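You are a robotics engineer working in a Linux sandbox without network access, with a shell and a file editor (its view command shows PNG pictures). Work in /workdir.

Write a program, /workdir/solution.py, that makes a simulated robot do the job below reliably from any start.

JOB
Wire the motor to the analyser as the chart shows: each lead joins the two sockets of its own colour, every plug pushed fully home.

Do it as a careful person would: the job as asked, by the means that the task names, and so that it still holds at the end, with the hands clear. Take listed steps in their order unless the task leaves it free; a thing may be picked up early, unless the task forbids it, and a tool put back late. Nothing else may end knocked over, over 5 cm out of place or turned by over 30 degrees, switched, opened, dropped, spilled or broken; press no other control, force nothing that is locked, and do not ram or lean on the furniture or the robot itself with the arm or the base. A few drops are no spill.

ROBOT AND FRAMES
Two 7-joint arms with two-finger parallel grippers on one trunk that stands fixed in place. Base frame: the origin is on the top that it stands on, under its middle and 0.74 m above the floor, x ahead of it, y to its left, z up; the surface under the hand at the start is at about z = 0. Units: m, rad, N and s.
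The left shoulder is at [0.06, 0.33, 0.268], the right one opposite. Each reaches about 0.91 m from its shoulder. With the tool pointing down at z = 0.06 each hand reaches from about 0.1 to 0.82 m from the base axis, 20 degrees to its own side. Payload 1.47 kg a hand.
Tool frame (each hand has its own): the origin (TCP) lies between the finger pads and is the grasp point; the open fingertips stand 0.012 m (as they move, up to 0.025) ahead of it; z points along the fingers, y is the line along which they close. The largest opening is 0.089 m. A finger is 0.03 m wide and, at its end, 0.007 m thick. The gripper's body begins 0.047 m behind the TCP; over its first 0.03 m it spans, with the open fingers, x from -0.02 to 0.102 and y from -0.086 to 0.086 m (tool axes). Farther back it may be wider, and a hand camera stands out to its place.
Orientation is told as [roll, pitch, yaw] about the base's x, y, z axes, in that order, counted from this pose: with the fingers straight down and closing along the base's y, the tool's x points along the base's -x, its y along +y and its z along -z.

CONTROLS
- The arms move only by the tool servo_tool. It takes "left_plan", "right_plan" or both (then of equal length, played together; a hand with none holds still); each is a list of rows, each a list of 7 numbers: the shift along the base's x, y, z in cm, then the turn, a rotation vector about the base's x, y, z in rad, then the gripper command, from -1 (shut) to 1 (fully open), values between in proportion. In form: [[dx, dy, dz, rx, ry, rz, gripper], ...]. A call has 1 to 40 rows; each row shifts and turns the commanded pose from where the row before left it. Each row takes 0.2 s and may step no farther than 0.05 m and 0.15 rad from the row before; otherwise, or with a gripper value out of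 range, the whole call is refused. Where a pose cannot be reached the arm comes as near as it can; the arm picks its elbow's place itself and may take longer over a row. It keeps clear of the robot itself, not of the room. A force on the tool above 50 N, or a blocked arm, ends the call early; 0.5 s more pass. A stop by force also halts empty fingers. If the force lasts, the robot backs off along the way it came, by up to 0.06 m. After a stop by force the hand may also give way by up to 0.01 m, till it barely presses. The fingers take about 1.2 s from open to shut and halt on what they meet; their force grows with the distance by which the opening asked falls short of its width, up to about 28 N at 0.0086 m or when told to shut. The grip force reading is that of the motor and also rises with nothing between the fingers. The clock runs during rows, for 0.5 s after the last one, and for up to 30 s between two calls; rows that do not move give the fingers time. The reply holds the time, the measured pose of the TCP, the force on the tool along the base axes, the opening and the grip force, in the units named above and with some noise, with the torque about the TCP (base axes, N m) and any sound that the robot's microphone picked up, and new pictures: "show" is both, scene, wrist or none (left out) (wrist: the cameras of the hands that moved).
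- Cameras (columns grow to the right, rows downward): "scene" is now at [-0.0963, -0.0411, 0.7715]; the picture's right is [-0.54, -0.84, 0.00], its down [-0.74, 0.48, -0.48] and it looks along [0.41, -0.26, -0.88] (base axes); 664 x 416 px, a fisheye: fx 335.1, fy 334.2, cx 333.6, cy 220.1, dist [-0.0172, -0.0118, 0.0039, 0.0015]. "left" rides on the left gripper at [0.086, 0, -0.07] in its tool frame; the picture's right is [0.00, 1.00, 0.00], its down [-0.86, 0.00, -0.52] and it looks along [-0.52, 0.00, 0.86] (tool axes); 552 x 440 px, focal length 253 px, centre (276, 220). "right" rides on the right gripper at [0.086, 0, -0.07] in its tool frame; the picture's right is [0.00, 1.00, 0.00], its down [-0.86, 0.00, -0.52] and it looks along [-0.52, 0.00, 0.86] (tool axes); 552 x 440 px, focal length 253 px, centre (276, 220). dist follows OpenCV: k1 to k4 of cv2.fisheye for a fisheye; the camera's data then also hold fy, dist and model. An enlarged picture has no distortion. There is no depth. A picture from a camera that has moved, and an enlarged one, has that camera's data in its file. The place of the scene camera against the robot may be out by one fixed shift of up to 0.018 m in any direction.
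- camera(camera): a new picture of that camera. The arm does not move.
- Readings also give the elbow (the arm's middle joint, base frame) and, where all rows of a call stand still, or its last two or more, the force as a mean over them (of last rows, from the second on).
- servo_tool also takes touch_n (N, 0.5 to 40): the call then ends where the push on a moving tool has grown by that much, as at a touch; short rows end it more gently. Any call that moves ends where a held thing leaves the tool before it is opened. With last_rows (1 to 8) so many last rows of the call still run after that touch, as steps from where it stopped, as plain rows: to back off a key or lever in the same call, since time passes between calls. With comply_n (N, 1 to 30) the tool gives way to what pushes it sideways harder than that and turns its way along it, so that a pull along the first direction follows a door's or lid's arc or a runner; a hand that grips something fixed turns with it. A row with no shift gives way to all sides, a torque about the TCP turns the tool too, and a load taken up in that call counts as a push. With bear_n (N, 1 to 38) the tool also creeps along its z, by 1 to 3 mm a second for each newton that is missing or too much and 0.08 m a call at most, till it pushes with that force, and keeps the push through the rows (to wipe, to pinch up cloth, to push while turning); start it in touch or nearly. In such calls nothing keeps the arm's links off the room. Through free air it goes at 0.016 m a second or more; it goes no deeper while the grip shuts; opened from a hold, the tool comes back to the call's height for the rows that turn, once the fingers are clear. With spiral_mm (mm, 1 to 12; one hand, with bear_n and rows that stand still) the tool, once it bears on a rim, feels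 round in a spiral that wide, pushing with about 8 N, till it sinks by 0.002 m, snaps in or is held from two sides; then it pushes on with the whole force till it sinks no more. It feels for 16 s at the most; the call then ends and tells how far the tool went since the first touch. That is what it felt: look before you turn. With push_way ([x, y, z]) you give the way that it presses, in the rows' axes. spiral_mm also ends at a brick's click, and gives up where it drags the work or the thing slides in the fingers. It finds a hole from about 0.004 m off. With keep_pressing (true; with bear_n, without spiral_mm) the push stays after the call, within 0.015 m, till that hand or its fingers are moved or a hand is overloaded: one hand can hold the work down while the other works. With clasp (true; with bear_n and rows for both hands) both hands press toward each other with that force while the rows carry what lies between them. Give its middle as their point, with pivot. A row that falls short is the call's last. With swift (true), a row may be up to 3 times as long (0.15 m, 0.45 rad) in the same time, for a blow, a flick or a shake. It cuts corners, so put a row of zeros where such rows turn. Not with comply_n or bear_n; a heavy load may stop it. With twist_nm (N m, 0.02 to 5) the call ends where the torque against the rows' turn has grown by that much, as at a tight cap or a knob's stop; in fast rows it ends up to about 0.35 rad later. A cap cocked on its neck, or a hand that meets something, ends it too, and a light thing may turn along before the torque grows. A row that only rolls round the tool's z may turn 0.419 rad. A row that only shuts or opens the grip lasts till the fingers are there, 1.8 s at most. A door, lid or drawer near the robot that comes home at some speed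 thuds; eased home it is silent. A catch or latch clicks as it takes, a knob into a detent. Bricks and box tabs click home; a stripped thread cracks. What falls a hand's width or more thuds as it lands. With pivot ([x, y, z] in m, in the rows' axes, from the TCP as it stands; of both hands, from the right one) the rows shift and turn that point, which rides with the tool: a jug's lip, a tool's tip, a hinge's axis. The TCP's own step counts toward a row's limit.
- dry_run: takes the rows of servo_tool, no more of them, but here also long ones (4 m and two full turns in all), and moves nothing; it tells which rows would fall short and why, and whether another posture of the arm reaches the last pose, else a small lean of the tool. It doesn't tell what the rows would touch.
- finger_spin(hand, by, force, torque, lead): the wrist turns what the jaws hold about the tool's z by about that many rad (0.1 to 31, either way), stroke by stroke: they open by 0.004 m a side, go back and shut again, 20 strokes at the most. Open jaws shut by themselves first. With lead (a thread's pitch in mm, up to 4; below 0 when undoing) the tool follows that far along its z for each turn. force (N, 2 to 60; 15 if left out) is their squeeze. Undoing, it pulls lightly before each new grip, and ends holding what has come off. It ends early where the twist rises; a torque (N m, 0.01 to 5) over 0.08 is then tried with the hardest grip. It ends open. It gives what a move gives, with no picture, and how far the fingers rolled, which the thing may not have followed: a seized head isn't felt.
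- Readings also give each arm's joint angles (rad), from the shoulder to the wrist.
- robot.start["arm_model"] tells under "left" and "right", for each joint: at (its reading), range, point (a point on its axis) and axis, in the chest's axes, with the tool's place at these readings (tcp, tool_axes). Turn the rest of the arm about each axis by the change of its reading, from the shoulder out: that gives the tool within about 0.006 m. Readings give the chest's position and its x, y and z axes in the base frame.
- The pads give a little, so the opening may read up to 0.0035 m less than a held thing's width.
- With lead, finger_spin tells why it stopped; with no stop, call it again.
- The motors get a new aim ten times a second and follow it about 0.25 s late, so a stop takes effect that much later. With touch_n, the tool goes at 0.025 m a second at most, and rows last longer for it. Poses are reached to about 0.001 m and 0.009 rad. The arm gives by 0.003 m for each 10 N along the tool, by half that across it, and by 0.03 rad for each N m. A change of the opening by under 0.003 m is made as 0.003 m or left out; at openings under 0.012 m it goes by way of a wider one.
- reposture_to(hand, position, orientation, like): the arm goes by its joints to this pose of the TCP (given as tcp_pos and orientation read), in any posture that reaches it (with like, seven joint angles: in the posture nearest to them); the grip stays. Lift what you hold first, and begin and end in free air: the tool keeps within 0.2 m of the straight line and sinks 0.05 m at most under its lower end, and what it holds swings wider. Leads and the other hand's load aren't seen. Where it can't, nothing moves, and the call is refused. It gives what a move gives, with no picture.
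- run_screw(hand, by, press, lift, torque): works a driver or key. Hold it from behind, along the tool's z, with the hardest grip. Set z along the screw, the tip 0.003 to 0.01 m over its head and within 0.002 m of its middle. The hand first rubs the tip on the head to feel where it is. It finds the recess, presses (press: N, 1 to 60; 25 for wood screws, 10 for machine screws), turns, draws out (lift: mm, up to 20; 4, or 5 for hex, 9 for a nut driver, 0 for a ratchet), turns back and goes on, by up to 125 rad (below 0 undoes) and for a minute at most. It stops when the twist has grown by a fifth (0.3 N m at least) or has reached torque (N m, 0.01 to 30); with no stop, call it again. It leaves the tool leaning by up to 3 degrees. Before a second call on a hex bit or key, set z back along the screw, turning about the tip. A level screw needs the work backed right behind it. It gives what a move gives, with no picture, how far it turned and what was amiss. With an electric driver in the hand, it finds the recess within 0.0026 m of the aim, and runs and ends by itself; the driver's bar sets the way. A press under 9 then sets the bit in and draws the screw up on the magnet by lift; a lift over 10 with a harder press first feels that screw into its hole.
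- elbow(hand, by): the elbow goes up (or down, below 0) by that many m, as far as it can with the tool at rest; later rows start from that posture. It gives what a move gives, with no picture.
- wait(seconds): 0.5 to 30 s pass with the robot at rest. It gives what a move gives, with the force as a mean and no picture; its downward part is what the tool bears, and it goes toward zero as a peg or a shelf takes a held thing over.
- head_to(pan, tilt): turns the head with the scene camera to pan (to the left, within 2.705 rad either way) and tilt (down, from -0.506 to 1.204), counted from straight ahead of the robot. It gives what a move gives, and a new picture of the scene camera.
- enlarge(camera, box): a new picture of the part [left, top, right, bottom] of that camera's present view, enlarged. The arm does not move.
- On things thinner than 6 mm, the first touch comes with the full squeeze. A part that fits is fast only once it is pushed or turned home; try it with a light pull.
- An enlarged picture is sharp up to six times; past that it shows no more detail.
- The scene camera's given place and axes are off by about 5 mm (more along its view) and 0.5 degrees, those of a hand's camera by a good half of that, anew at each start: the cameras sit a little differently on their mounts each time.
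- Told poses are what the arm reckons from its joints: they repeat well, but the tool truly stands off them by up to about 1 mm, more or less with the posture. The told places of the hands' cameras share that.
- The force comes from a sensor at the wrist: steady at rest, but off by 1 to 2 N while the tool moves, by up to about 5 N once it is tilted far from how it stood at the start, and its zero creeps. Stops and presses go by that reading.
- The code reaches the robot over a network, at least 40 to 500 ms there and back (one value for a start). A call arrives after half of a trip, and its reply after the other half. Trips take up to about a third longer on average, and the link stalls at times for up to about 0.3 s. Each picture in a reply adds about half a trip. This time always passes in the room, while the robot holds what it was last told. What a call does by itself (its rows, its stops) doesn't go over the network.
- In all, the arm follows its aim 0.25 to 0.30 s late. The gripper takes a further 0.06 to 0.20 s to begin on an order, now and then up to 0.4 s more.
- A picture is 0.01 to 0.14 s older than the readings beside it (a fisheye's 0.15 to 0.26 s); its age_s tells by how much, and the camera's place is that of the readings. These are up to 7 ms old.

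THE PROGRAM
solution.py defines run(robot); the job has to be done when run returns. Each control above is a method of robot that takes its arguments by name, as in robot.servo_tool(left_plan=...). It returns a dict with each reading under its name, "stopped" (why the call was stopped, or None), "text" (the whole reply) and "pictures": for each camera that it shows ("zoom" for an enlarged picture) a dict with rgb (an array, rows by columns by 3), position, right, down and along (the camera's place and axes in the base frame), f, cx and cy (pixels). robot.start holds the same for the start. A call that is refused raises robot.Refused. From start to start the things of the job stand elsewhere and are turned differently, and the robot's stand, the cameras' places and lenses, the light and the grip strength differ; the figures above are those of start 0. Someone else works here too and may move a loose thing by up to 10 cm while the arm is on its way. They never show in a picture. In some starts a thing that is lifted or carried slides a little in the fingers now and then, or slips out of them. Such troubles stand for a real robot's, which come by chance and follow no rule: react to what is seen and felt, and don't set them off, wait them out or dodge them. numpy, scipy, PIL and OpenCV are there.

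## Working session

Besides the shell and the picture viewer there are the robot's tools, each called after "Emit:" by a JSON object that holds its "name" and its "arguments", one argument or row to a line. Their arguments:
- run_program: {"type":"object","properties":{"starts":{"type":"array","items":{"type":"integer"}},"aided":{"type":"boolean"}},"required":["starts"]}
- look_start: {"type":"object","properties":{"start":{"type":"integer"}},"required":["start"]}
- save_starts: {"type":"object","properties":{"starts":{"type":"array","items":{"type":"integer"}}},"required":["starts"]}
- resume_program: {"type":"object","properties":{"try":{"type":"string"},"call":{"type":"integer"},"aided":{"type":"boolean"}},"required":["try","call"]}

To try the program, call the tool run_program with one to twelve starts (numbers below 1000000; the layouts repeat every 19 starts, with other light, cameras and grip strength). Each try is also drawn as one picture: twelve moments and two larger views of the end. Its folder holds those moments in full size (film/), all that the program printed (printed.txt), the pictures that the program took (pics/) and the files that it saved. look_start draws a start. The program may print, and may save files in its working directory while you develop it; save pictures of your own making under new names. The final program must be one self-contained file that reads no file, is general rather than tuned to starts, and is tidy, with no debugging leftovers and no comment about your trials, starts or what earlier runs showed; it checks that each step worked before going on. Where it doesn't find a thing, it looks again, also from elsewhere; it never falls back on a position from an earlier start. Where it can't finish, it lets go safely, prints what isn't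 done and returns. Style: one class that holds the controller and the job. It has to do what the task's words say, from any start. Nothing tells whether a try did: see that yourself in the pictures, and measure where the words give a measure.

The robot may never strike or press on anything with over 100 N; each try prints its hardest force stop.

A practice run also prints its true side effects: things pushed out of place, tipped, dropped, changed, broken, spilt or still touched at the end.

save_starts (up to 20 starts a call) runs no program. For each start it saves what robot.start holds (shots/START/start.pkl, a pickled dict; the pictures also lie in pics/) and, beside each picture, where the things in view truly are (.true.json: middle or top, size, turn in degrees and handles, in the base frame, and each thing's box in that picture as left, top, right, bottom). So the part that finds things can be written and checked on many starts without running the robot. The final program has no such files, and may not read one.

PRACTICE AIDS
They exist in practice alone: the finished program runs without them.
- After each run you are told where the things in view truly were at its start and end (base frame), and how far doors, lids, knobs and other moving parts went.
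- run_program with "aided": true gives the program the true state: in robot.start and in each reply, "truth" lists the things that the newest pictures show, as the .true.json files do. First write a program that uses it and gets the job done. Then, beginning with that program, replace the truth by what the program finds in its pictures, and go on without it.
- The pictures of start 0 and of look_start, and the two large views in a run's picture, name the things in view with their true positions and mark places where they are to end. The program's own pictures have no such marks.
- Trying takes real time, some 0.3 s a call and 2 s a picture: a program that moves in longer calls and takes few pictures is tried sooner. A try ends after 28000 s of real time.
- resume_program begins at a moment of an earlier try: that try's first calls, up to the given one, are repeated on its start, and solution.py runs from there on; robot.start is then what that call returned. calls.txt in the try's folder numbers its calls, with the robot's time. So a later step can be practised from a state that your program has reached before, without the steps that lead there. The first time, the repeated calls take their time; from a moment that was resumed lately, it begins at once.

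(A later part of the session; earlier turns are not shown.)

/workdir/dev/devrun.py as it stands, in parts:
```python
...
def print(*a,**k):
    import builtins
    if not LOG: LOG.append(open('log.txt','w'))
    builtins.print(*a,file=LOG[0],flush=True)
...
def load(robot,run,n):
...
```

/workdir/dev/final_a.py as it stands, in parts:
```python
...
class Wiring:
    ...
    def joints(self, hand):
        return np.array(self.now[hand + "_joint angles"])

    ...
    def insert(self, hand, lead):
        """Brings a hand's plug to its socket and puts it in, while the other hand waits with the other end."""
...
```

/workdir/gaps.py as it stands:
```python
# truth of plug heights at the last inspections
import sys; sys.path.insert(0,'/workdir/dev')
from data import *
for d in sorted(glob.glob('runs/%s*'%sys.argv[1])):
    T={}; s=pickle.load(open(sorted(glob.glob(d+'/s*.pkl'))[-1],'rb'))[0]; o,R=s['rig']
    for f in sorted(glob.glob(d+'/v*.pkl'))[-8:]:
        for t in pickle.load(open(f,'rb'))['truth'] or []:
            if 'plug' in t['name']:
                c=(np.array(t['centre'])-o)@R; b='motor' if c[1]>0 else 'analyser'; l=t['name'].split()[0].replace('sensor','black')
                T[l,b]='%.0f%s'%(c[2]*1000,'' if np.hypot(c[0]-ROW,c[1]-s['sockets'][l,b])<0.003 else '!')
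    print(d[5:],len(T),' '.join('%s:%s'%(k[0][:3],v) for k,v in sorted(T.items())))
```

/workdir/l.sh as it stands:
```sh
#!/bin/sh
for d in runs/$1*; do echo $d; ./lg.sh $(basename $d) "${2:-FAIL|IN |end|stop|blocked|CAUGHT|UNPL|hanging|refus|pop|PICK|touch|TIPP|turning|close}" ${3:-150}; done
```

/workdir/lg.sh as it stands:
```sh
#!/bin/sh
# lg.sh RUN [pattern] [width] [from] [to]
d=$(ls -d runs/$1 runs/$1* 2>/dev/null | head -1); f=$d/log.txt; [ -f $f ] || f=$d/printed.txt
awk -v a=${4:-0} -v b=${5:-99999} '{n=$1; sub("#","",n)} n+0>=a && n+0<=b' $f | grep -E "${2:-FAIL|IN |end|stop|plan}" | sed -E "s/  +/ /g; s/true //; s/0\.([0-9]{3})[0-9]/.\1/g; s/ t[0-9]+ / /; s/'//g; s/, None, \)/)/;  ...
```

Emit:
{"name": "run_program", "arguments": {
  "starts": [1022,1019,1023,1007,1029,1017,193,200,205,206,208,209],
  "aided": true
}}

```text
start 1022: the program ran to its end; ended at 1674 s after 956 calls; force stops 0; side effects: none; picture: runs/069_start1022/film.png
truly, at the start (base frame, m): blue phase lead middle [0.152, -0.227, 0.005]; blue phase plug middle [0.052, -0.179, 0.006], turned 89.0 degrees; blue phase plug middle [0.051, -0.221, 0.006], turned 89.0 degrees; yellow phase lead middle [0.348, 0.339, 0.003]; yellow phase plug middle [0.241, 0.356, 0.006], turned 92.0 degrees; yellow phase plug middle [0.243, 0.314, 0.006], turned 92.0 degrees; orange phase lead middle [0.331, 0.197, 0.003]; orange phase plug middle [0.235, 0.225, 0.006], turned 80.0 degrees; orange phase plug middle [0.228, 0.184, 0.006], turned 80.0 degrees; sensor lead middle [0.253, -0.323, 0.003]; sensor plug middle [0.175, -0.252, 0.006], turned 59.0 degrees; sensor plug middle [0.154, -0.288, 0.006], turned 59.0 degrees; wiring chart middle [0.51, 0.006, 0.133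], turned -84.0 degrees; motor test rig middle [0.279, -0.041, 0.027], turned -100.0 degrees
truly, at the end (base frame, m): blue phase lead middle [0.208, 0.012, 0.066]; blue phase plug middle [0.232, -0.098, 0.054], turned -158.0 degrees; blue phase plug middle [0.264, 0.087, 0.054], turned -101.0 degrees; yellow phase lead middle [0.193, -0.03, 0.081]; yellow phase plug middle [0.228, -0.127, 0.054], turned -103.0 degrees; yellow phase plug middle [0.259, 0.058, 0.054], turned -55.0 degrees; orange phase lead middle [0.192, -0.048, 0.073]; orange phase plug middle [0.222, -0.157, 0.054], turned 172.0 degrees; orange phase plug middle [0.254, 0.028, 0.054], turned -52.0 degrees; sensor lead middle [0.219, -0.066, 0.095]; sensor plug middle [0.249, -0.003, 0.057], turned -99.0 degrees; sensor plug middle [0.238, -0.066, 0.058], turned -100.0 degrees

start 1019: the program ran to its end; ended at 3347 s after 1654 calls; force stops 0; side effects: none; picture: runs/069_start1019/film.png
truly, at the start (base frame, m): blue phase lead middle [0.32, -0.234, 0.003]; blue phase plug middle [0.232, -0.171, 0.006], turned 82.0 degrees; blue phase plug middle [0.226, -0.213, 0.006], turned 82.0 degrees; yellow phase lead middle [0.267, 0.295, 0.003]; yellow phase plug middle [0.159, 0.298, 0.006], turned 99.0 degrees; yellow phase plug middle [0.166, 0.256, 0.006], turned 99.0 degrees; orange phase lead middle [0.324, 0.233, 0.003]; orange phase plug middle [0.22, 0.204, 0.006], turned 117.0 degrees; orange phase plug middle [0.239, 0.166, 0.006], turned 117.0 degrees; sensor lead middle [0.406, -0.324, 0.003]; sensor plug middle [0.303, -0.347, 0.006], turned 114.0 degrees; sensor plug middle [0.32, -0.386, 0.006], turned 114.0 degrees; motor test rig middle [0.363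, -0.051, 0.027], turned -95.0 degrees; wiring chart middle [0.644, -0.029, 0.133], turned -91.0 degrees
truly, at the end (base frame, m): blue phase lead middle [0.279, -0.003, 0.092]; blue phase plug middle [0.321, -0.112, 0.056], turned -101.0 degrees; blue phase plug middle [0.339, 0.075, 0.054], turned -134.0 degrees; yellow phase lead middle [0.278, -0.05, 0.077]; yellow phase plug middle [0.319, -0.142, 0.054], turned -96.0 degrees; yellow phase plug middle [0.336, 0.046, 0.054], turned -47.0 degrees; orange phase lead middle [0.273, -0.066, 0.086]; orange phase plug middle [0.316, -0.171, 0.054], turned -145.0 degrees; orange phase plug middle [0.333, 0.016, 0.054], turned -88.0 degrees; sensor lead middle [0.264, -0.041, 0.094]; sensor plug middle [0.325, -0.079, 0.057], turned -95.0 degrees; sensor plug middle [0.33, -0.016, 0.057], turned -96.0 degrees

start 1023: the program ran to its end; ended at 1640 s after 942 calls; force stops 0; side effects: none; picture: runs/069_start1023/film.png
truly, at the start (base frame, m): blue phase lead middle [0.441, -0.217, 0.003]; blue phase plug middle [0.333, -0.211, 0.006], turned 98.0 degrees; blue phase plug middle [0.339, -0.253, 0.006], turned 98.0 degrees; yellow phase lead middle [0.305, 0.308, 0.003]; yellow phase plug middle [0.211, 0.36, 0.006], turned 72.0 degrees; yellow phase plug middle [0.197, 0.321, 0.006], turned 72.0 degrees; orange phase lead middle [0.243, 0.228, 0.003]; orange phase plug middle [0.143, 0.269, 0.006], turned 79.0 degrees; orange phase plug middle [0.134, 0.228, 0.006], turned 79.0 degrees; sensor lead middle [0.281, -0.304, 0.003]; sensor plug middle [0.196, -0.241, 0.006], turned 65.0 degrees; sensor plug middle [0.178, -0.279, 0.006], turned 65.0 degrees; wiring chart middle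 [0.535, 0.06, 0.133], turned -91.0 degrees; motor test rig middle [0.27, 0.008, 0.027], turned -106.0 degrees
truly, at the end (base frame, m): blue phase lead middle [0.195, 0.065, 0.085]; blue phase plug middle [0.218, -0.044, 0.054], turned -151.0 degrees; blue phase plug middle [0.27, 0.137, 0.054], turned -102.0 degrees; yellow phase lead middle [0.186, 0.028, 0.099]; yellow phase plug middle [0.21, -0.073, 0.054], turned -105.0 degrees; yellow phase plug middle [0.262, 0.108, 0.054], turned -61.0 degrees; orange phase lead middle [0.176, 0.0, 0.089]; orange phase plug middle [0.201, -0.102, 0.054], turned -106.0 degrees; orange phase plug middle [0.254, 0.079, 0.054], turned -54.0 degrees; sensor lead middle [0.178, 0.038, 0.072]; sensor plug middle [0.227, -0.013, 0.057], turned -105.0 degrees; sensor plug middle [0.244, 0.049, 0.057], turned -106.0 degrees; wiring chart middle [0.535, 0.06, 0.133], turned -91.0 degrees

start 1007: the program ran to its end; ended at 1710 s after 912 calls; force stops 0; side effects: none; picture: runs/069_start1007/film.png
truly, at the start (base frame, m): blue phase lead middle [0.315, -0.232, 0.004]; blue phase plug middle [0.255, -0.146, 0.006], turned 81.0 degrees; blue phase plug middle [0.248, -0.187, 0.006], turned 81.0 degrees; yellow phase lead middle [0.308, 0.246, 0.003]; yellow phase plug middle [0.211, 0.294, 0.006], turned 75.0 degrees; yellow phase plug middle [0.2, 0.253, 0.006], turned 75.0 degrees; orange phase lead middle [0.301, 0.138, 0.003]; orange phase plug middle [0.194, 0.155, 0.006], turned 92.0 degrees; orange phase plug middle [0.196, 0.113, 0.006], turned 92.0 degrees; sensor lead middle [0.254, -0.234, 0.003]; sensor plug middle [0.153, -0.196, 0.006], turned 102.0 degrees; sensor plug middle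 [0.161, -0.237, 0.006], turned 102.0 degrees; motor test rig middle [0.375, -0.053, 0.027], turned -91.0 degrees; wiring chart middle [0.613, -0.073, 0.133], turned -101.0 degrees
truly, at the end (base frame, m): blue phase lead middle [0.395, 0.0, 0.115]; blue phase plug middle [0.344, -0.11, 0.054], turned -105.0 degrees; blue phase plug middle [0.362, 0.077, 0.055], turned -152.0 degrees; yellow phase lead middle [0.297, -0.038, 0.089]; yellow phase plug middle [0.341, -0.14, 0.054], turned -128.0 degrees; yellow phase plug middle [0.359, 0.047, 0.054], turned -94.0 degrees; orange phase lead middle [0.294, -0.068, 0.094]; orange phase plug middle [0.338, -0.17, 0.054], turned -132.0 degrees; orange phase plug middle [0.356, 0.018, 0.054], turned -93.0 degrees; sensor lead middle [0.354, 0.004, 0.074]; sensor plug middle [0.347, -0.078, 0.057], turned -96.0 degrees; sensor plug middle [0.353, -0.016, 0.057], turned -95.0 degrees; wiring chart middle [0.613, -0.073, 0.133], turned -101.0 degrees

start 1029: the program ran to its end; ended at 2567 s after 1384 calls; force stops 0; side effects: none; picture: runs/069_start1029/film.png
truly, at the start (base frame, m): blue phase lead middle [0.409, -0.27, 0.003]; blue phase plug middle [0.317, -0.213, 0.006], turned 69.0 degrees; blue phase plug middle [0.302, -0.252, 0.006], turned 69.0 degrees; yellow phase lead middle [0.446, 0.405, 0.003]; yellow phase plug middle [0.338, 0.412, 0.006], turned 98.0 degrees; yellow phase plug middle [0.344, 0.37, 0.006], turned 98.0 degrees; orange phase lead middle [0.383, 0.21, 0.02]; orange phase plug middle [0.346, 0.253, 0.006], turned 56.0 degrees; orange phase plug middle [0.323, 0.218, 0.006], turned 56.0 degrees; sensor lead middle [0.36, -0.365, 0.003]; sensor plug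 middle [0.275, -0.301, 0.006], turned 64.0 degrees; sensor plug middle [0.257, -0.339, 0.006], turned 64.0 degrees; wiring chart middle [0.531, 0.077, 0.133], turned -88.0 degrees; motor test rig middle [0.25, 0.013, 0.027], turned -91.0 degrees
truly, at the end (base frame, m): blue phase lead middle [0.162, 0.041, 0.089]; blue phase plug middle [0.214, -0.05, 0.054], turned -95.0 degrees; blue phase plug middle [0.216, 0.138, 0.054], turned -46.0 degrees; yellow phase lead middle [0.168, 0.007, 0.076]; yellow phase plug middle [0.213, -0.08, 0.054], turned -102.0 degrees; yellow phase plug middle [0.215, 0.108, 0.054], turned -1.0 degrees; orange phase lead middle [0.183, -0.032, 0.102]; orange phase plug middle [0.213, -0.11, 0.054], turned 136.0 degrees; orange phase plug middle [0.215, 0.078, 0.054], turned 47.0 degrees; sensor lead middle [0.159, 0.011, 0.064]; sensor plug middle [0.214, -0.018, 0.057], turned -91.0 degrees; sensor plug middle [0.215, 0.046, 0.058], turned -92.0 degrees; wiring chart middle [0.531, 0.077, 0.133], turned -88.0 degrees

start 1017: the program ran to its end; ended at 1475 s after 853 calls; force stops 0; side effects: none; picture: runs/069_start1017/film.png
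truly, at the start (base frame, m): blue phase lead middle [0.273, -0.223, 0.005]; blue phase plug middle [0.17, -0.184, 0.006], turned 87.0 degrees; blue phase plug middle [0.168, -0.226, 0.006], turned 87.0 degrees; yellow phase lead middle [0.364, 0.288, 0.003]; yellow phase plug middle [0.26, 0.317, 0.006], turned 85.0 degrees; yellow phase plug middle [0.257, 0.275, 0.006], turned 85.0 degrees; orange phase lead middle [0.291, 0.16, 0.003]; orange phase plug middle [0.184, 0.143, 0.006], turned 110.0 degrees; orange phase plug middle [0.199, 0.104, 0.006], turned 110.0 degrees; sensor lead middle [0.323, -0.251, 0.003]; sensor plug middle [0.218, -0.266, 0.006], turned 109.0 degrees; sensor plug middle [0.232, -0.305, 0.006], turned 109.0 degrees; motor test rig middle [0.335, -0.048, 0.027], turned -91.0 degrees; wiring chart middle [0.619, 0.051, 0.133], turned -93.0 degrees
truly, at the end (base frame, m): blue phase lead middle [0.247, -0.014, 0.084]; blue phase plug middle [0.298, -0.111, 0.054], turned -94.0 degrees; blue phase plug middle [0.301, 0.077, 0.054], turned -75.0 degrees; yellow phase lead middle [0.246, -0.049, 0.086]; yellow phase plug middle [0.297, -0.141, 0.054], turned -94.0 degrees; yellow phase plug middle [0.3, 0.047, 0.054], turned -48.0 degrees; orange phase lead middle [0.245, -0.073, 0.103]; orange phase plug middle [0.297, -0.171, 0.054], turned -132.0 degrees; sensor lead middle [0.236, -0.038, 0.08]; sensor plug middle [0.298, -0.079, 0.057], turned -89.0 degrees; sensor plug middle [0.299, -0.015, 0.057], turned -90.0 degrees

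start 193: the program ran to its end; ended at 2060 s after 985 calls; force stops 0; side effects: none; picture: runs/069_start193/film.png
truly, at the start (base frame, m): blue phase lead middle [0.409, -0.269, 0.003]; blue phase plug middle [0.317, -0.213, 0.006], turned 69.0 degrees; blue phase plug middle [0.302, -0.252, 0.006], turned 69.0 degrees; yellow phase lead middle [0.446, 0.405, 0.003]; yellow phase plug middle [0.338, 0.412, 0.006], turned 98.0 degrees; yellow phase plug middle [0.343, 0.37, 0.006], turned 98.0 degrees; orange phase lead middle [0.383, 0.21, 0.02]; orange phase plug middle [0.346, 0.253, 0.006], turned 56.0 degrees; orange phase plug middle [0.323, 0.218, 0.006], turned 56.0 degrees; sensor lead middle [0.36, -0.365, 0.003]; sensor plug middle [0.275, -0.301, 0.006], turned 64.0 degrees; sensor plug middle [0.257, -0.339, 0.006], turned 64.0 degrees; wiring chart middle [0.531, 0.077, 0.133], turned -88.0 degrees; motor test rig middle [0.25, 0.013, 0.027], turned -91.0 degrees
truly, at the end (base frame, m): blue phase lead middle [0.162, 0.042, 0.09]; blue phase plug middle [0.214, -0.05, 0.054], turned -94.0 degrees; blue phase plug middle [0.216, 0.138, 0.054], turned -45.0 degrees; yellow phase lead middle [0.165, 0.009, 0.078]; yellow phase plug middle [0.213, -0.08, 0.054], turned -95.0 degrees; yellow phase plug middle [0.215, 0.108, 0.054], turned -36.0 degrees; orange phase lead middle [0.167, -0.005, 0.092]; orange phase plug middle [0.213, -0.11, 0.054], turned -110.0 degrees; orange phase plug middle [0.215, 0.078, 0.054], turned -87.0 degrees; sensor lead middle [0.158, 0.012, 0.065]; sensor plug middle [0.214, -0.018, 0.058], turned -92.0 degrees; sensor plug middle [0.215, 0.046, 0.057], turned -91.0 degrees; wiring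 chart middle [0.531, 0.077, 0.133], turned -88.0 degrees

start 200: the program ran to its end; ended at 1646 s after 949 calls; force stops 0; side effects: none; picture: runs/069_start200/film.png
truly, at the start (base frame, m): blue phase lead middle [0.273, -0.223, 0.005]; blue phase plug middle [0.17, -0.184, 0.006], turned 87.0 degrees; blue phase plug middle [0.168, -0.226, 0.006], turned 87.0 degrees; yellow phase lead middle [0.364, 0.288, 0.003]; yellow phase plug middle [0.26, 0.317, 0.006], turned 85.0 degrees; yellow phase plug middle [0.256, 0.275, 0.006], turned 85.0 degrees; orange phase lead middle [0.291, 0.161, 0.003]; orange phase plug middle [0.184, 0.143, 0.006], turned 110.0 degrees; orange phase plug middle [0.199, 0.104, 0.006], turned 110.0 degrees; sensor lead middle [0.323, -0.251, 0.003]; sensor plug middle [0.218, -0.266, 0.006], turned 109.0 degrees; sensor plug middle [0.232, -0.305, 0.006], turned 109.0 degrees; motor test rig middle [0.335, -0.047, 0.027], turned -91.0 degrees; wiring chart middle [0.619, 0.051, 0.133], turned -93.0 degrees
truly, at the end (base frame, m): blue phase lead middle [0.248, -0.013, 0.083]; blue phase plug middle [0.298, -0.111, 0.054], turned -96.0 degrees; yellow phase lead middle [0.247, -0.049, 0.085]; yellow phase plug middle [0.298, -0.141, 0.054], turned -94.0 degrees; yellow phase plug middle [0.3, 0.047, 0.054], turned -44.0 degrees; orange phase lead middle [0.245, -0.072, 0.1]; orange phase plug middle [0.297, -0.171, 0.054], turned -136.0 degrees; sensor lead middle [0.236, -0.04, 0.078]; sensor plug middle [0.298, -0.079, 0.057], turned -90.0 degrees; sensor plug middle [0.299, -0.015, 0.057], turned -89.0 degrees

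start 205: the program ran to its end; ended at 1532 s after 881 calls; force stops 0; side effects: none; picture: runs/069_start205/film.png
truly, at the start (base frame, m): blue phase lead middle [0.152, -0.227, 0.005]; blue phase plug middle [0.052, -0.179, 0.006], turned 89.0 degrees; blue phase plug middle [0.051, -0.221, 0.006], turned 89.0 degrees; yellow phase lead middle [0.348, 0.339, 0.003]; yellow phase plug middle [0.241, 0.356, 0.006], turned 92.0 degrees; yellow phase plug middle [0.243, 0.314, 0.006], turned 92.0 degrees; orange phase lead middle [0.331, 0.197, 0.003]; orange phase plug middle [0.235, 0.225, 0.006], turned 80.0 degrees; orange phase plug middle [0.228, 0.184, 0.006], turned 80.0 degrees; sensor lead middle [0.253, -0.323, 0.003]; sensor plug middle [0.175, -0.252, 0.006], turned 59.0 degrees; sensor plug middle [0.154, -0.288, 0.006], turned 59.0 degrees; wiring chart middle [0.51, 0.006, 0.133], turned -84.0 degrees; motor test rig middle [0.279, -0.041, 0.027], turned -100.0 degrees
truly, at the end (base frame, m): blue phase lead middle [0.204, 0.012, 0.072]; blue phase plug middle [0.233, -0.098, 0.054], turned -145.0 degrees; blue phase plug middle [0.264, 0.087, 0.054], turned -95.0 degrees; yellow phase lead middle [0.191, -0.03, 0.085]; yellow phase plug middle [0.228, -0.127, 0.054], turned -101.0 degrees; yellow phase plug middle [0.259, 0.058, 0.054], turned -57.0 degrees; orange phase lead middle [0.19, -0.046, 0.081]; orange phase plug middle [0.222, -0.157, 0.054], turned 171.0 degrees; orange phase plug middle [0.254, 0.028, 0.054], turned -54.0 degrees; sensor lead middle [0.183, -0.028, 0.073]; sensor plug middle [0.238, -0.066, 0.057], turned -100.0 degrees; sensor plug middle [0.249, -0.003, 0.057], turned -101.0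 degrees

start 206: the program ran to its end; ended at 1723 s after 978 calls; force stops 0; side effects: none; picture: runs/069_start206/film.png
truly, at the start (base frame, m): blue phase lead middle [0.441, -0.217, 0.003]; blue phase plug middle [0.333, -0.211, 0.006], turned 98.0 degrees; blue phase plug middle [0.339, -0.253, 0.006], turned 98.0 degrees; yellow phase lead middle [0.305, 0.308, 0.003]; yellow phase plug middle [0.211, 0.36, 0.006], turned 72.0 degrees; yellow phase plug middle [0.198, 0.321, 0.006], turned 72.0 degrees; orange phase lead middle [0.243, 0.228, 0.003]; orange phase plug middle [0.143, 0.269, 0.006], turned 79.0 degrees; orange phase plug middle [0.134, 0.228, 0.006], turned 79.0 degrees; sensor lead middle [0.281, -0.304, 0.003]; sensor plug middle [0.196, -0.241, 0.006], turned 65.0 degrees; sensor plug middle [0.178, -0.279, 0.006], turned 65.0 degrees; wiring chart middle [0.535, 0.059, 0.133], turned -91.0 degrees; motor test rig middle [0.27, 0.008, 0.027], turned -106.0 degrees
truly, at the end (base frame, m): blue phase lead middle [0.198, 0.063, 0.078]; blue phase plug middle [0.218, -0.044, 0.054], turned -153.0 degrees; blue phase plug middle [0.27, 0.137, 0.055], turned -102.0 degrees; yellow phase lead middle [0.193, 0.035, 0.084]; yellow phase plug middle [0.21, -0.073, 0.054], turned 123.0 degrees; yellow phase plug middle [0.262, 0.108, 0.054], turned -60.0 degrees; orange phase lead middle [0.179, 0.008, 0.081]; orange phase plug middle [0.201, -0.101, 0.054], turned -152.0 degrees; orange phase plug middle [0.254, 0.079, 0.054], turned -105.0 degrees; sensor lead middle [0.177, 0.029, 0.071]; sensor plug middle [0.227, -0.013, 0.057], turned -106.0 degrees; sensor plug middle [0.245, 0.049, 0.057], turned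 -108.0 degrees; wiring chart middle [0.535, 0.059, 0.133], turned -91.0 degrees

start 208: the program ran to its end; ended at 1904 s after 884 calls; force stops 0; side effects: none; picture: runs/069_start208/film.png
truly, at the start (base frame, m): blue phase lead middle [0.218, -0.152, 0.003]; blue phase plug middle [0.124, -0.099, 0.006], turned 72.0 degrees; blue phase plug middle [0.111, -0.139, 0.006], turned 72.0 degrees; yellow phase lead middle [0.26, 0.292, 0.003]; yellow phase plug middle [0.155, 0.319, 0.006], turned 87.0 degrees; yellow phase plug middle [0.153, 0.278, 0.006], turned 87.0 degrees; orange phase lead middle [0.351, 0.266, 0.004]; orange phase plug middle [0.247, 0.294, 0.007], turned 85.0 degrees; orange phase plug middle [0.243, 0.252, 0.006], turned 86.0 degrees; sensor lead middle [0.375, -0.248, 0.003]; sensor plug middle [0.269, -0.248, 0.006], turned 101.0 degrees; sensor plug middle [0.277, -0.289, 0.006], turned 101.0 degrees; wiring chart middle [0.564, 0.11, 0.133], turned -98.0 degrees; motor test rig middle [0.278, 0.03, 0.027], turned -97.0 degrees
truly, at the end (base frame, m): blue phase lead middle [0.193, 0.069, 0.099]; blue phase plug middle [0.234, -0.029, 0.054], turned -100.0 degrees; blue phase plug middle [0.258, 0.158, 0.054], turned -54.0 degrees; yellow phase lead middle [0.19, 0.034, 0.092]; yellow phase plug middle [0.23, -0.059, 0.054], turned -14.0 degrees; yellow phase plug middle [0.254, 0.128, 0.054], turned -139.0 degrees; orange phase lead middle [0.185, 0.014, 0.095]; orange phase plug middle [0.226, -0.088, 0.054], turned -127.0 degrees; orange phase plug middle [0.251, 0.098, 0.054], turned -93.0 degrees; sensor lead middle [0.184, 0.047, 0.069]; sensor plug middle [0.238, 0.003, 0.057], turned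 -95.0 degrees; sensor plug middle [0.246, 0.067, 0.057], turned -96.0 degrees; wiring chart middle [0.564, 0.11, 0.133], turned -98.0 degrees

start 209: the program ran to its end; ended at 1736 s after 942 calls; force stops 0; side effects: none; picture: runs/069_start209/film.png
truly, at the start (base frame, m): blue phase lead middle [0.315, -0.233, 0.004]; blue phase plug middle [0.255, -0.146, 0.006], turned 81.0 degrees; blue phase plug middle [0.248, -0.187, 0.006], turned 81.0 degrees; yellow phase lead middle [0.308, 0.246, 0.003]; yellow phase plug middle [0.211, 0.294, 0.006], turned 75.0 degrees; yellow phase plug middle [0.2, 0.253, 0.006], turned 75.0 degrees; orange phase lead middle [0.301, 0.138, 0.003]; orange phase plug middle [0.194, 0.155, 0.006], turned 92.0 degrees; orange phase plug middle [0.196, 0.113, 0.006], turned 92.0 degrees; sensor lead middle [0.254, -0.234, 0.003]; sensor plug middle [0.152, -0.196, 0.006], turned 102.0 degrees; sensor plug middle [0.161, -0.238, 0.006], turned 102.0 degrees; wiring chart middle [0.613, -0.073, 0.133], turned -101.0 degrees; motor test rig middle [0.375, -0.053, 0.027], turned -91.0 degrees
truly, at the end (base frame, m): blue phase lead middle [0.295, -0.003, 0.086]; blue phase plug middle [0.338, -0.116, 0.054], turned -96.0 degrees; blue phase plug middle [0.342, 0.072, 0.055], turned -126.0 degrees; yellow phase lead middle [0.285, -0.05, 0.098]; yellow phase plug middle [0.337, -0.146, 0.054], turned -113.0 degrees; yellow phase plug middle [0.341, 0.042, 0.054], turned -88.0 degrees; orange phase lead middle [0.285, -0.077, 0.102]; orange phase plug middle [0.337, -0.176, 0.054], turned -135.0 degrees; orange phase plug middle [0.341, 0.012, 0.054], turned -89.0 degrees; sensor lead middle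 [0.278, -0.031, 0.087]; sensor plug middle [0.339, -0.085, 0.057], turned -91.0 degrees; sensor plug middle [0.339, -0.02, 0.057], turned -90.0 degrees; wiring chart middle [0.613, -0.073, 0.133], turned -101.0 degrees
```

```bash
cd /workdir; cp dev/final_a.py solution.py; ./l.sh 069 'FAIL|end |stop:|refused|thud|pop|RAKED|UNPL|PUT|blocked|SWUNG' 260; python3 gaps.py 069
```

```text
runs/069_start1007
#692 FAIL the motors sockets are not seen [inspect]
#911 end 8 {black: 0, yellow: 0, blue: 0, orange: 0}
runs/069_start1017
#852 end 8 {black: 0, yellow: 0, blue: 0, orange: 0}
runs/069_start1019
#109 SWUNG right [ 2.02 -0.15 -1.42 1.92 -0.08 1.33 0.72] [ 2.02 -0.15 -1.42 1.92 -0.08 1.33 0.72]
#109 blocked chart7:47@0.6 [ 2.02 -0.15 -1.42 1.92 -0.08 1.33 0.72]
#109 FAIL the arms way is not free [advance, insert, carry, glide]
#179 SWUNG right [ 2.07 -0.41 -1.34 2.42 0.08 1.21 0.88] [ 2.07 -0.41 -1.34 2.42 0.08 1.21 0.88]
#179 blocked jump:19@0.8 [ 2.07 -0.41 -1.34 2.42 0.08 1.21 0.88]
#179 FAIL the arms way is not free [advance, insert, carry, glide]
 #194 [heard: pop]
#196 UNPLUGGED left
#239 FAIL the black plug is caught askew [advance, catch]
#298 FAIL the black plug is not seen hanging at the catching place [advance, catch, present]
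#322 FAIL the black plug is caught askew [advance, catch]
#384 FAIL the black plug is not seen hanging at the catching place [advance, catch, present]
#429 FAIL the black plug is not seen hanging at the catching place [advance, catch, present]
#494 FAIL the fingers have not shut squarely on the hanging black plug [advance, catch]
#505 PUT DOWN
#1368 RAKED
#1653 end 8 {black: 8, yellow: 0, blue: 0, orange: 0}
runs/069_start1022
#652 FAIL no black plug can be reached [advance, pick_up]
#668 FAIL no black plug can be reached [advance, pick_up]
#684 FAIL no black plug can be reached [advance, pick_up]
 #708 refused reposture_to it found no way there; nothing moved {hand: left, position: [0.182, 0.249, 0.207], orientation: [0.0, 0.0, 1.571], like: [0.203, -1.389, 0.257, 2.931, 0.252, 1.593, -1.314]} [[0.094, -1.271, 0.164, 2.918, 0.157, 1.496, 0.131], [0.531
 #709 refused reposture_to it found no way there; nothing moved {hand: left, position: [0.182, 0.249, 0.207], orientation: [0.0, 0.0, 1.571], like: [0.203, -1.389, 0.257, 2.931, 0.252, 1.593, -1.314]} [[0.171, -1.326, 0.201, 2.927, 0.19, 1.536, -0.569], [0.531
 #710 refused reposture_to it found no way there; nothing moved {hand: left, position: [0.182, 0.249, 0.207], orientation: [0.0, 0.0, 1.571], like: [0.203, -1.389, 0.257, 2.931, 0.252, 1.593, -1.314]} [[0.216, -1.351, 0.213, 2.93, 0.202, 1.555, -0.916], [0.531
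#710 FAIL Ref it found no way there; nothing moved [travel, reposture, reposture, reposture]
#952 end 8 {black: 3, yellow: 0, blue: 0, orange: 0}
runs/069_start1023
#247 SWUNG right [ 1.25 1.03 -0.05 0.75 0.4 1.39 -1.69] [ 1.41 1.08 -0.49 0.73 0.78 1.48 -1.79]
#247 blocked arm:12@0.0 [ 1.41 1.08 -0.49 0.73 0.78 1.48 -1.79]
#247 FAIL the arms way is not free [advance, pick_up, carry, glide]
#255 SWUNG right [ 1.3 1.16 -0.44 0.38 0.75 1.66 -1.66] [ 1.19 1.09 0.14 0.49 0.22 1.56 -1.58]
#255 blocked arm:16@0.5 [ 1.19 1.09 0.14 0.49 0.22 1.56 -1.58]
#255 FAIL the arms way is not free [advance, catch, present, carry, glide]
#260 SWUNG right [ 1.19 1.09 0.14 0.49 0.22 1.56 -1.58] [ 1.19 1.09 0.14 0.49 0.22 1.56 -1.58]
#260 blocked arm:16@0.5 [ 1.19 1.09 0.14 0.49 0.22 1.56 -1.58]
#260 FAIL the arms way is not free [advance, catch, present, carry, glide]
#265 SWUNG right [ 1.19 1.09 0.14 0.49 0.22 1.56 -1.58] [ 1.19 1.09 0.14 0.49 0.22 1.56 -1.58]
#265 blocked arm:16@0.5 [ 1.19 1.09 0.14 0.49 0.22 1.56 -1.58]
#265 FAIL the arms way is not free [advance, catch, present, carry, glide]
#276 PUT DOWN
#941 end 8 {black: 0, yellow: 4, blue: 0, orange: 0}
runs/069_start1029
#468 FAIL the yellow plug is not seen hanging at the catching place [advance, catch, present]
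 #641 refused reposture_to it found no way there; nothing moved {hand: left, position: [0.25, 0.053, 0.598], orientation: [0.0, -0.34, -1.571], like: [0.368, -0.355, 0.235, 1.333, 0.386, 1.929, 2.346]} [[0.995, 0.232, 0.093, 1.194, -0.023, 1.716, -2.433], [0.5
#897 FAIL the orange plug is not seen hanging at the catching place [advance, catch, present]
#988 FAIL the orange plug is caught askew [advance, catch]
#1073 FAIL the orange plug is caught askew [advance, catch]
#1155 FAIL the orange plug is caught askew [advance, catch]
#1382 end 8 {black: 0, yellow: 1, blue: 0, orange: 4}
runs/069_start193
#109 SWUNG right [ 1.99 -0.35 -1.04 2.07 -0.21 1.32 1.06] [ 1.92 -0.31 -0.99 2.08 -0.17 1.31 1.02]
 #473 refused reposture_to it found no way there; nothing moved {hand: left, position: [0.25, 0.054, 0.598], orientation: [-0.0, -0.34, -1.571], like: [0.37, -0.357, 0.234, 1.336, 0.386, 1.928, 2.346]} [[0.99, 0.222, 0.103, 1.211, -0.026, 1.71, -2.423], [0.48,
#731 FAIL the orange plug is not seen hanging at the catching place [advance, catch, present]
#775 FAIL the orange plug is caught askew [advance, catch]
#983 end 8 {black: 0, yellow: 0, blue: 0, orange: 2}
runs/069_start200
#948 end 8 {black: 0, yellow: 0, blue: 0, orange: 0}
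runs/069_start205
#880 end 8 {black: 0, yellow: 0, blue: 0, orange: 0}
runs/069_start206
#250 SWUNG right [ 1.21 1.2 0.05 0.27 0.3 1.66 -1.57] [ 1.35 1.16 -0.67 0.42 0.95 1.69 -1.7 ]
#250 blocked post3:14@0.1 [ 1.35 1.16 -0.67 0.42 0.95 1.69 -1.7 ]
#250 FAIL the arms way is not free [advance, catch, present, carry, glide]
#260 SWUNG right [ 1.35 1.16 -0.67 0.42 0.95 1.69 -1.7 ] [ 1.21 1.21 0.09 0.27 0.26 1.67 -1.56]
#260 blocked q4:-23@0.6 [ 1.21 1.21 0.09 0.27 0.26 1.67 -1.56]
#260 FAIL the arms way is not free [advance, catch, present, carry, glide]
#264 SWUNG right [ 1.21 1.21 0.09 0.27 0.26 1.67 -1.56] [ 1.21 1.21 0.09 0.27 0.26 1.67 -1.56]
#264 blocked q4:-23@0.6 [ 1.21 1.21 0.09 0.27 0.26 1.67 -1.56]
#264 FAIL the arms way is not free [advance, catch, present, carry, glide]
 #267 refused reposture_to it found no way there; nothing moved {hand: right, position: [0.399, -0.018, 0.402], orientation: [0.072, -0.279, -2.01], like: [1.143, 0.223, -0.381, 1.258, -0.091, 1.91, -0.401]} [[0.469, -0.197, -0.424, 1.7, -0.094, 1.651, 0.429],
 #267 refused reposture_to it found no way there; nothing moved {hand: right, position: [0.332, 0.216, 0.311], orientation: [-0.097, -0.075, -1.083], like: [1.175, 0.715, -0.145, 0.764, 0.087, 1.789, -0.982]} [[0.469, -0.197, -0.424, 1.7, -0.094, 1.651, 0.429]
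#277 PUT DOWN
 #601 stop: stopped in row 2 (right hand): the held thing left the tool; the commanded pose is now the measured one
 #601 [heard: thud]
#601 FAIL stopped in row 2 (right hand): the held thing left the tool; the commanded pose is now the measured one [advance, insert, carry, glide]
#975 end 8 {black: 0, yellow: 3, blue: 0, orange: 1}
runs/069_start208
 #37 refused reposture_to it found no way there; nothing moved {hand: left, position: [0.25, 0.053, 0.599], orientation: [0.0, -0.34, -1.571], like: [0.732, -0.339, 0.026, 1.336, 0.268, 1.895, 2.446]} [[1.107, 0.291, 0.031, 1.112, -0.014, 1.733, -1.806], [0.45
 #476 refused reposture_to it found no way there; nothing moved {hand: right, position: [0.25, -0.065, 0.578], orientation: [0.0, 0.34, -1.571], like: [0.656, -0.419, 0.05, 1.477, 0.288, 1.846, -0.754]} [[0.51, -0.199, -0.457, 1.698, -0.101, 1.651, 0.536], [0.
#881 end 8 {black: 0, yellow: 0, blue: 0, orange: 0}
runs/069_start209
#941 end 8 {black: 0, yellow: 0, blue: 0, orange: 0}
069_start1007 8 bla:57 bla:57 blu:54 blu:55 ora:54 ora:54 yel:54 yel:54
069_start1017 8 bla:57 bla:57 blu:54 blu:54 ora:54 ora:54 yel:54 yel:54
069_start1019 8 bla:57 bla:57 blu:56 blu:54 ora:54 ora:54 yel:54 yel:54
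069_start1022 8 bla:58 bla:57 blu:54 blu:54 ora:54 ora:54 yel:54 yel:54
069_start1023 8 bla:57 bla:57 blu:54 blu:54 ora:54 ora:54 yel:54 yel:54
069_start1029 8 bla:57 bla:58 blu:54 blu:54 ora:54 ora:54 yel:54 yel:54
069_start193 8 bla:58 bla:57 blu:54 blu:54 ora:54 ora:54 yel:54 yel:54
069_start200 8 bla:57 bla:57 blu:54 blu:54 ora:54 ora:54 yel:54 yel:54
069_start205 8 bla:57 bla:57 blu:54 blu:54 ora:54 ora:54 yel:54 yel:54
069_start206 8 bla:57 bla:57 blu:54 blu:55 ora:54 ora:54 yel:54 yel:54
069_start208 8 bla:57 bla:57 blu:54 blu:54 ora:54 ora:54 yel:54 yel:54
069_start209 8 bla:57 bla:57 blu:54 blu:55 ora:54 ora:54 yel:54 yel:54
```

```bash
cd /workdir; awk '{n=substr($1,2)+0} n>=1290 && n<=1480' runs/069_start1019/log.txt | cut -c1-250; tail -12 runs/069_start1019/log.txt | cut -c1-200
```

```text
#1290 t2719 hanging [11. 21. 16.] tilt49 to-129 x170 [0.75 0.85 0.83] | err [ 1.7 -0.4 -0.4] true yaw13 tilt41
#1291 t2722 turning -1.09 -> -1.75
#1321 t2818 hanging [-4. 18. 15.] tilt48 to-89 x31 [0.77 0.75 0.72] | err [ 1.2 -0.6  0.1] true yaw54 tilt41
#1328 t2833 close [-0.  0.  0.] [0.69] flat0.00 | err [ 1.2 -0.6  0.1] true yaw54 tilt41
#1336 t2847 CAUGHT left w0.0173 [-11.2 0.0 31.1] b34.9 | err [ 0.4  0.5 -0.6] true yaw74 tilt89
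#1337 t2848 == black
#1356 t2898 look [-11.6 1.3 29.7] b36.5  err [ 1.1 -0.6 -0. ] true yaw-5 tilt90 z16.5 way [33.6  0. ] blind [-0.5  1.9] [0.56 0.6  0.81 0.97 0.73]
#1366 t2913 peck [ 0.2 -0.6 -2.2]
#1368 t2921 RAKED
#1380 t2939 peck [-0.2 -0.5 -2.2]
#1381 t2939 look [-13.8 1.5 28.1] b47.7  err [ 2.  -0.9 -1. ] true yaw-5 tilt88 z-0.1 way [4.3 0.8] blind [2.2 1.9] [0.38 0.49 0.81 0.97 0.66]
#1391 t2955 peck [-0.1 -0.3 -0.9]
#1397 t2963   press 13 False z0 80.0 0.0:-0,-1,5 -0.1:-1,2,8 -0.1:-1,1,9 -0.1:0,1,11 -0.2:-0,3,16 0.0:1,-1,3
#1405 t2975 peck [-0.1  0.2 -3.6]
#1406 t2975 look [-13.8 1.5 27.6] b47.0  err [ 1.4 -1.  -0.2] true yaw-4 tilt77 z-0.7 way [ 4.7 -0.1] blind [7.2 1. ] [0.35 0.52 0.6  0.74 0.37]
#1416 t2989 peck [-0.2 -0.1  0.3]
#1426 t3003 peck [ 1.1 -0.3 -2.7]
#1427 t3003 look [-13.4 1.6 28.1] b44.5  err [ 1.3 -1.7  0. ] true yaw-4 tilt78 z-0.5 way [5.4 0.3] blind [6.9 1.4] [0.37 0.55 0.59 0.71 0.34]
#1437 t3017 peck [-0.4  0.4  0.2]
#1446 t3030 peck [-0.4  0.2 -2.7]
#1447 t3030 look [-14.0 1.3 27.8] b46.7  err [ 1.1 -0.8 -0.1] true yaw-4 tilt80 z-0.6 way [ 5.8 -0.3] blind [6.5 0.7] [0.34 0.48 0.69 0.81 0.56]
#1457 t3044 peck [ 0.2 -0.3 -0.2]
#1466 t3057 peck [ 0.3  0.5 -2.9]
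#1467 t3057 look [-13.3 1.6 28.7] b41.8  err [ 0.2 -0.8  0.1] true yaw-4 tilt78 z-0.3 way [ 9.4 -0.8] blind [9.1 0.7] [0.36 0.54 0.55 0.72 0.28]
#1476 t3070 peck [0.1 0.5 0. ]
#1608 t3282 look [-11.6 1.1 29.2] b36.6  err [ 0.2  0.  -0.3] true yaw-5 tilt89 z0.2 way [11.7 -1.5] blind [10.6 -1. ] [0.19 0.3  0.79 0.96 0.65]
#1615 t3293 peck [-0.1  0.1 -1.9]
#1623 t3304   press 13 False z0 80.3 0.0:0,-1,5 -0.3:-0,0,7 -1.5:-0,-2,9 -1.9:-1,-0,10 -2.0:-1,-0,11 -2.4:0,-0,13 -3.0:-0,-1,15 -2.5:3,2,1
   #1629 ['heard: snap']
#1634 t3318   press 18 True z0 77.7 0.0:0,-1,6 0.0:-0,0,9 0.0:-1,-2,12 -0.2:-2,-1,14 -3.4:1,0,8 -3.8:-1,-0,10 -3.9:-2,-1,14 -3.9:-1,-1,16 -3.9:-2,-2,19 -3.8:2,1,5
#1635 t3318 IN ('black', 'analyser') | err [-1.2  0.2 -0.5] true yaw-5 tilt89
#1637 t3323   touch 8 [ 0.3355 -0.0823  0.0959] [ 0.   0.4 -2.9]
#1644 t3337 GAPS left ora 0.0(0.31) yel 0.0(0.27) blu 0.0(0.13) bla 0.1(0.26)
#1648 t3344 GAPS right ora 0.0(0.32) yel 0.0(0.33) blu 1.5(0.22) bla 0.0(0.21)
#1649 t3345 == 
#1651 t3345 stock bla0 yel0 blu0 ora0 0.1s
#1653 t3345 end 8 {'black': 8, 'yellow': 0, 'blue': 0, 'orange': 0}
```

```bash
cd /workdir; python3 - <<'E'
import sys; sys.path.insert(0,'dev')
import glob,pickle,numpy as np
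for d,name in (('runs/069_start1007','motor test rig'),('runs/066_start171','motor test rig')):
    last=None
    for f in sorted(glob.glob(d+'/v*.pkl')):
        T=[t for t in pickle.load(open(f,'rb'))['truth'] or [] if t['name']==name]
        if T and (last is None or np.abs(np.subtract(T[0]['centre'],last)).max()>0.0012): last=T[0]['centre']; print(d[-4:],f[-8:-4],last,T[0]['yaw'])
E
awk '{n=substr($1,2)+0} n>=560 && n<=710' runs/069_start1007/log.txt | cut -c1-220
```

```text
1007 0006 [0.375, -0.053, 0.027] -91.0
1007 0691 [0.386, -0.05, 0.027] -95.0
t171 0006 [0.375, -0.053, 0.027] -91.0
#565 t1091 close [-0.  0. -0.] [0.65] flat0.00 | err [ 0.9 -2.3  1.3] true yaw267 tilt78
#569 t1095 CAUGHT right w0.0136 [-11.2 0.0 31.5] b34.9 | err [ 0.3 -1.8  1.3] true yaw257 tilt90
#570 t1097 == yellow
#589 t1146 look [-11.3 1.0 32.8] b34.7  err [ 2.  -1.2 -0.1] true yaw-30 tilt89 z13.9 way [26.2  0.9] blind [1.  0.9] [0.15 0.1  0.83 0.96 0.25]
#598 t1160 peck [-0.  -0.4 -2.3]
#599 t1160 look [-11.3 0.7 32.7] b34.4  err [ 1.4 -1.   0.1] true yaw-31 tilt90 z0.1 way [10.1 -0. ] blind [ 8.8 -0.1] [0.38 0.3  0.74 0.81 0.28]
#607 t1173 peck [ 0.3  0.8 -4.2]
   #616 ['heard: snap']
#622 t1192   press 13 True z0 86.5 0.0:0,-0,6 -2.2:0,2,3 -2.9:0,0,4 -3.2:-0,0,6 -3.7:-1,-0,8 -4.4:-0,-1,10 -4.6:-0,-1,11 -4.8:-1,-0,13 -8.2:1,1,8 -9.5:1,-0,8 -9.6:-0,-1,12 -9.6:-1,0,15 -9.7:-2,-0,18 -10.1:-3,-1,22 -10.0:
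#624 t1192 IN ('yellow', 'analyser') | err [-0.  -1.3 -0. ] true yaw-31 tilt90
#629 t1208 == yellow
#639 t1235 look [-10.5 -0.1 32.5] b32.4  err [-0.   0.2  0.8] true yaw0 tilt90 z14.9 way [26.4  0. ] blind [ 1.4 -0.6] [0.09 0.03 0.82 0.97 0.29]
#649 t1250 peck [ 0.6 -0.  -2.2]
#650 t1250 look [-10.7 0.2 32.5] b33.0  err [ 0.3 -0.3  0.3] true yaw-1 tilt88 z0.3 way [9.1 0.2] blind [9.9 0.1] [0.39 0.36 0.72 0.91 0.31]
#660 t1265 peck [ 0.4  0.3 -4.2]
#670 t1278   press 13 False z0 86.4 0.0:1,0,5 -2.3:1,0,3 -3.1:0,0,4 -3.4:0,1,6 -4.0:-0,1,8 -4.5:0,0,10 -5.1:-1,0,12 -5.3:-0,1,13 -5.7:-1,1,15 -5.7:2,-2,3
   #676 ['heard: snap']
#681 t1291   press 18 True z0 80.7 0.0:0,-0,4 0.0:-1,-0,9 0.0:-1,2,12 0.0:-1,1,14 -2.6:0,-0,8 -3.9:0,-0,10 -4.0:-0,0,13 -4.0:-1,1,16 -4.1:-2,2,19 -4.0:1,-2,5
#682 t1291 IN ('yellow', 'motor') | err [ 0.4 -0.3 -0. ] true yaw-1 tilt89
#685 t1300   touch 8 [0.444  0.0396 0.1049] [-0.7 -2.2 -2.4]
#692 t1318 FAIL Run the motor's sockets are not seen ['inspect:1840']
#697 t1324 GAPS right blu 0.0(0.24) bla 0.0(0.19) yel 0.0(0.27)
#698 t1326 == 
#701 t1326 stock bla0 yel0 blu0 ora2 0.9s
#704 t1329 == orange
#708 t1335 spot [0.1845 0.1537 0.0078] h-178 t-3.3 r0 [0.85 0.8 ] | err [ 0.5 -1.   1.3] true yaw182 tilt0
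```

```bash
cd /workdir; python3 - <<'E'
import glob,re,collections
C=collections.defaultdict(list)
for d in sorted(glob.glob('runs/06[69]*')):
    for l in open(d+'/log.txt'):
        if 'GAPS' in l:
            for n,g,sh in re.findall(r'(\w\w\w) (\d+\.\d|None)\((\d\.\d+)\)',l): C[n=='bla'].append((g,d[5:8]+d[14:],l.split()[0],n))
for k,v in C.items():
    print(k,len(v),sorted(collections.Counter(x[0] for x in v).items())); print([x for x in v if x[0]!='None' and float(x[0])>=0.7])
E
python3 - <<'E'
import json
for l in open('/workdir/runs/069_start1007/joints.txt'):
    n,k,r=l.split(' ',2); 
    if 682<=int(n)<=690: r=json.loads(r); print(n,k,r[1],r[2],r[3])
E
grep -h "touch 8\|touch 15\|touch 20" runs/06[0469]*/log.txt | wc -l;  grep -A1 -B1 "touch 8\|touch 15\|touch 20" runs/06[469]*/log.txt | grep -v press | cut -c6-150 | head -60
```

```text
False 334 [('0.0', 329), ('0.1', 1), ('0.2', 1), ('0.3', 1), ('0.8', 1), ('1.5', 1)]
[('0.8', '066171', '#1046', 'yel'), ('1.5', '0691019', '#1648', 'blu')]
True 165 [('0.0', 114), ('0.1', 15), ('0.2', 4), ('0.3', 7), ('0.4', 2), ('0.5', 4), ('0.6', 6), ('0.7', 2), ('0.8', 3), ('0.9', 1), ('1.0', 1), ('1.1', 1), ('1.2', 1), ('1.3', 3), ('1.6', 1)]
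[('0.7', '066181', '#669', 'bla'), ('1.1', '0691007', '#902', 'bla'), ('1.6', '0691029', '#364', 'bla'), ('0.8', '0691029', '#615', 'bla'), ('1.0', '0691029', '#832', 'bla'), ('1.2', '0691029', '#1373', 'bla'), ('0.7', '069193', '#223', 'bla'), ('1.3', '069193', '#451', 'bla'), ('1.3', '069193', '#670', 'bla'), ('1.3', '069193', '#978', 'bla'), ('0.9', '069208', '#450', 'bla'), ('0.8', '069208', '#666', 'bla'), ('0.8', '069208', '#872', 'bla')]
683 servo_tool [0.3519, 0.0421, 0.0768] [1.7, -2.5, -1.2] 0.0184
684 servo_tool [0.4188, 0.0407, 0.1067] [-4.0, -2.4, -3.2] 0.0184
685 servo_tool [0.444, 0.0396, 0.1049] [-0.7, -2.2, -2.4] 0.0188
686 servo_tool [0.3531, 0.0417, 0.1028] [1.9, -1.9, -1.8] 0.0188
687 servo_tool [0.3513, 0.0422, 0.1995] [1.3, -1.9, -2.0] 0.0188
688 reposture_to [0.4676, 0.3446, 0.4105] [1.4, -2.0, -1.5] 0.0188
689 servo_tool [0.4678, 0.3444, 0.4104] [1.3, -2.1, -1.4] 0.0884
690 reposture_to [0.4575, 0.021, 0.2141] [1.4, -2.8, -2.1] 0.0884
7
064_start144/log.txt-#898 t1612 == blue
064_start144/log.txt:#904 t1628   touch 8 [0.2081 0.0981 0.083 ] [0.4 1.7 1.5]
064_start144/log.txt-   #906 ['heard: pop']

066_start171/log.txt-#700 t1242 IN ('yellow', 'motor') | err [1.6 0.2 0. ] true yaw0 tilt88
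066_start171/log.txt:#703 t1250   touch 8 [0.428  0.0409 0.1047] [-5.9 -0.3  0.4]
066_start171/log.txt-#710 t1266 GAPS left blu 0.0(0.03) bla 0.0(0.22) yel 0.1(0.30)

069_start1007/log.txt-#682 t1291 IN ('yellow', 'motor') | err [ 0.4 -0.3 -0. ] true yaw-1 tilt89
069_start1007/log.txt:#685 t1300   touch 8 [0.444  0.0396 0.1049] [-0.7 -2.2 -2.4]
069_start1007/log.txt-#692 t1318 FAIL Run the motor's sockets are not seen ['inspect:1840']

069_start1007/log.txt-#892 t1675 IN ('orange', 'motor') | err [ 0.6 -0.8  0. ] true yaw-3 tilt89
069_start1007/log.txt:#895 t1684   touch 8 [0.4544 0.0087 0.1069] [-3.2 -1.6 -3.3]
069_start1007/log.txt-#902 t1701 GAPS left blu 0.0(0.14) bla 1.1(0.25) yel 0.0(0.30) ora 0.0(0.24)

069_start1019/log.txt-#1635 t3318 IN ('black', 'analyser') | err [-1.2  0.2 -0.5] true yaw-5 tilt89
069_start1019/log.txt:#1637 t3323   touch 8 [ 0.3355 -0.0823  0.0959] [ 0.   0.4 -2.9]
069_start1019/log.txt-#1644 t3337 GAPS left ora 0.0(0.31) yel 0.0(0.27) blu 0.0(0.13) bla 0.1(0.26)
```

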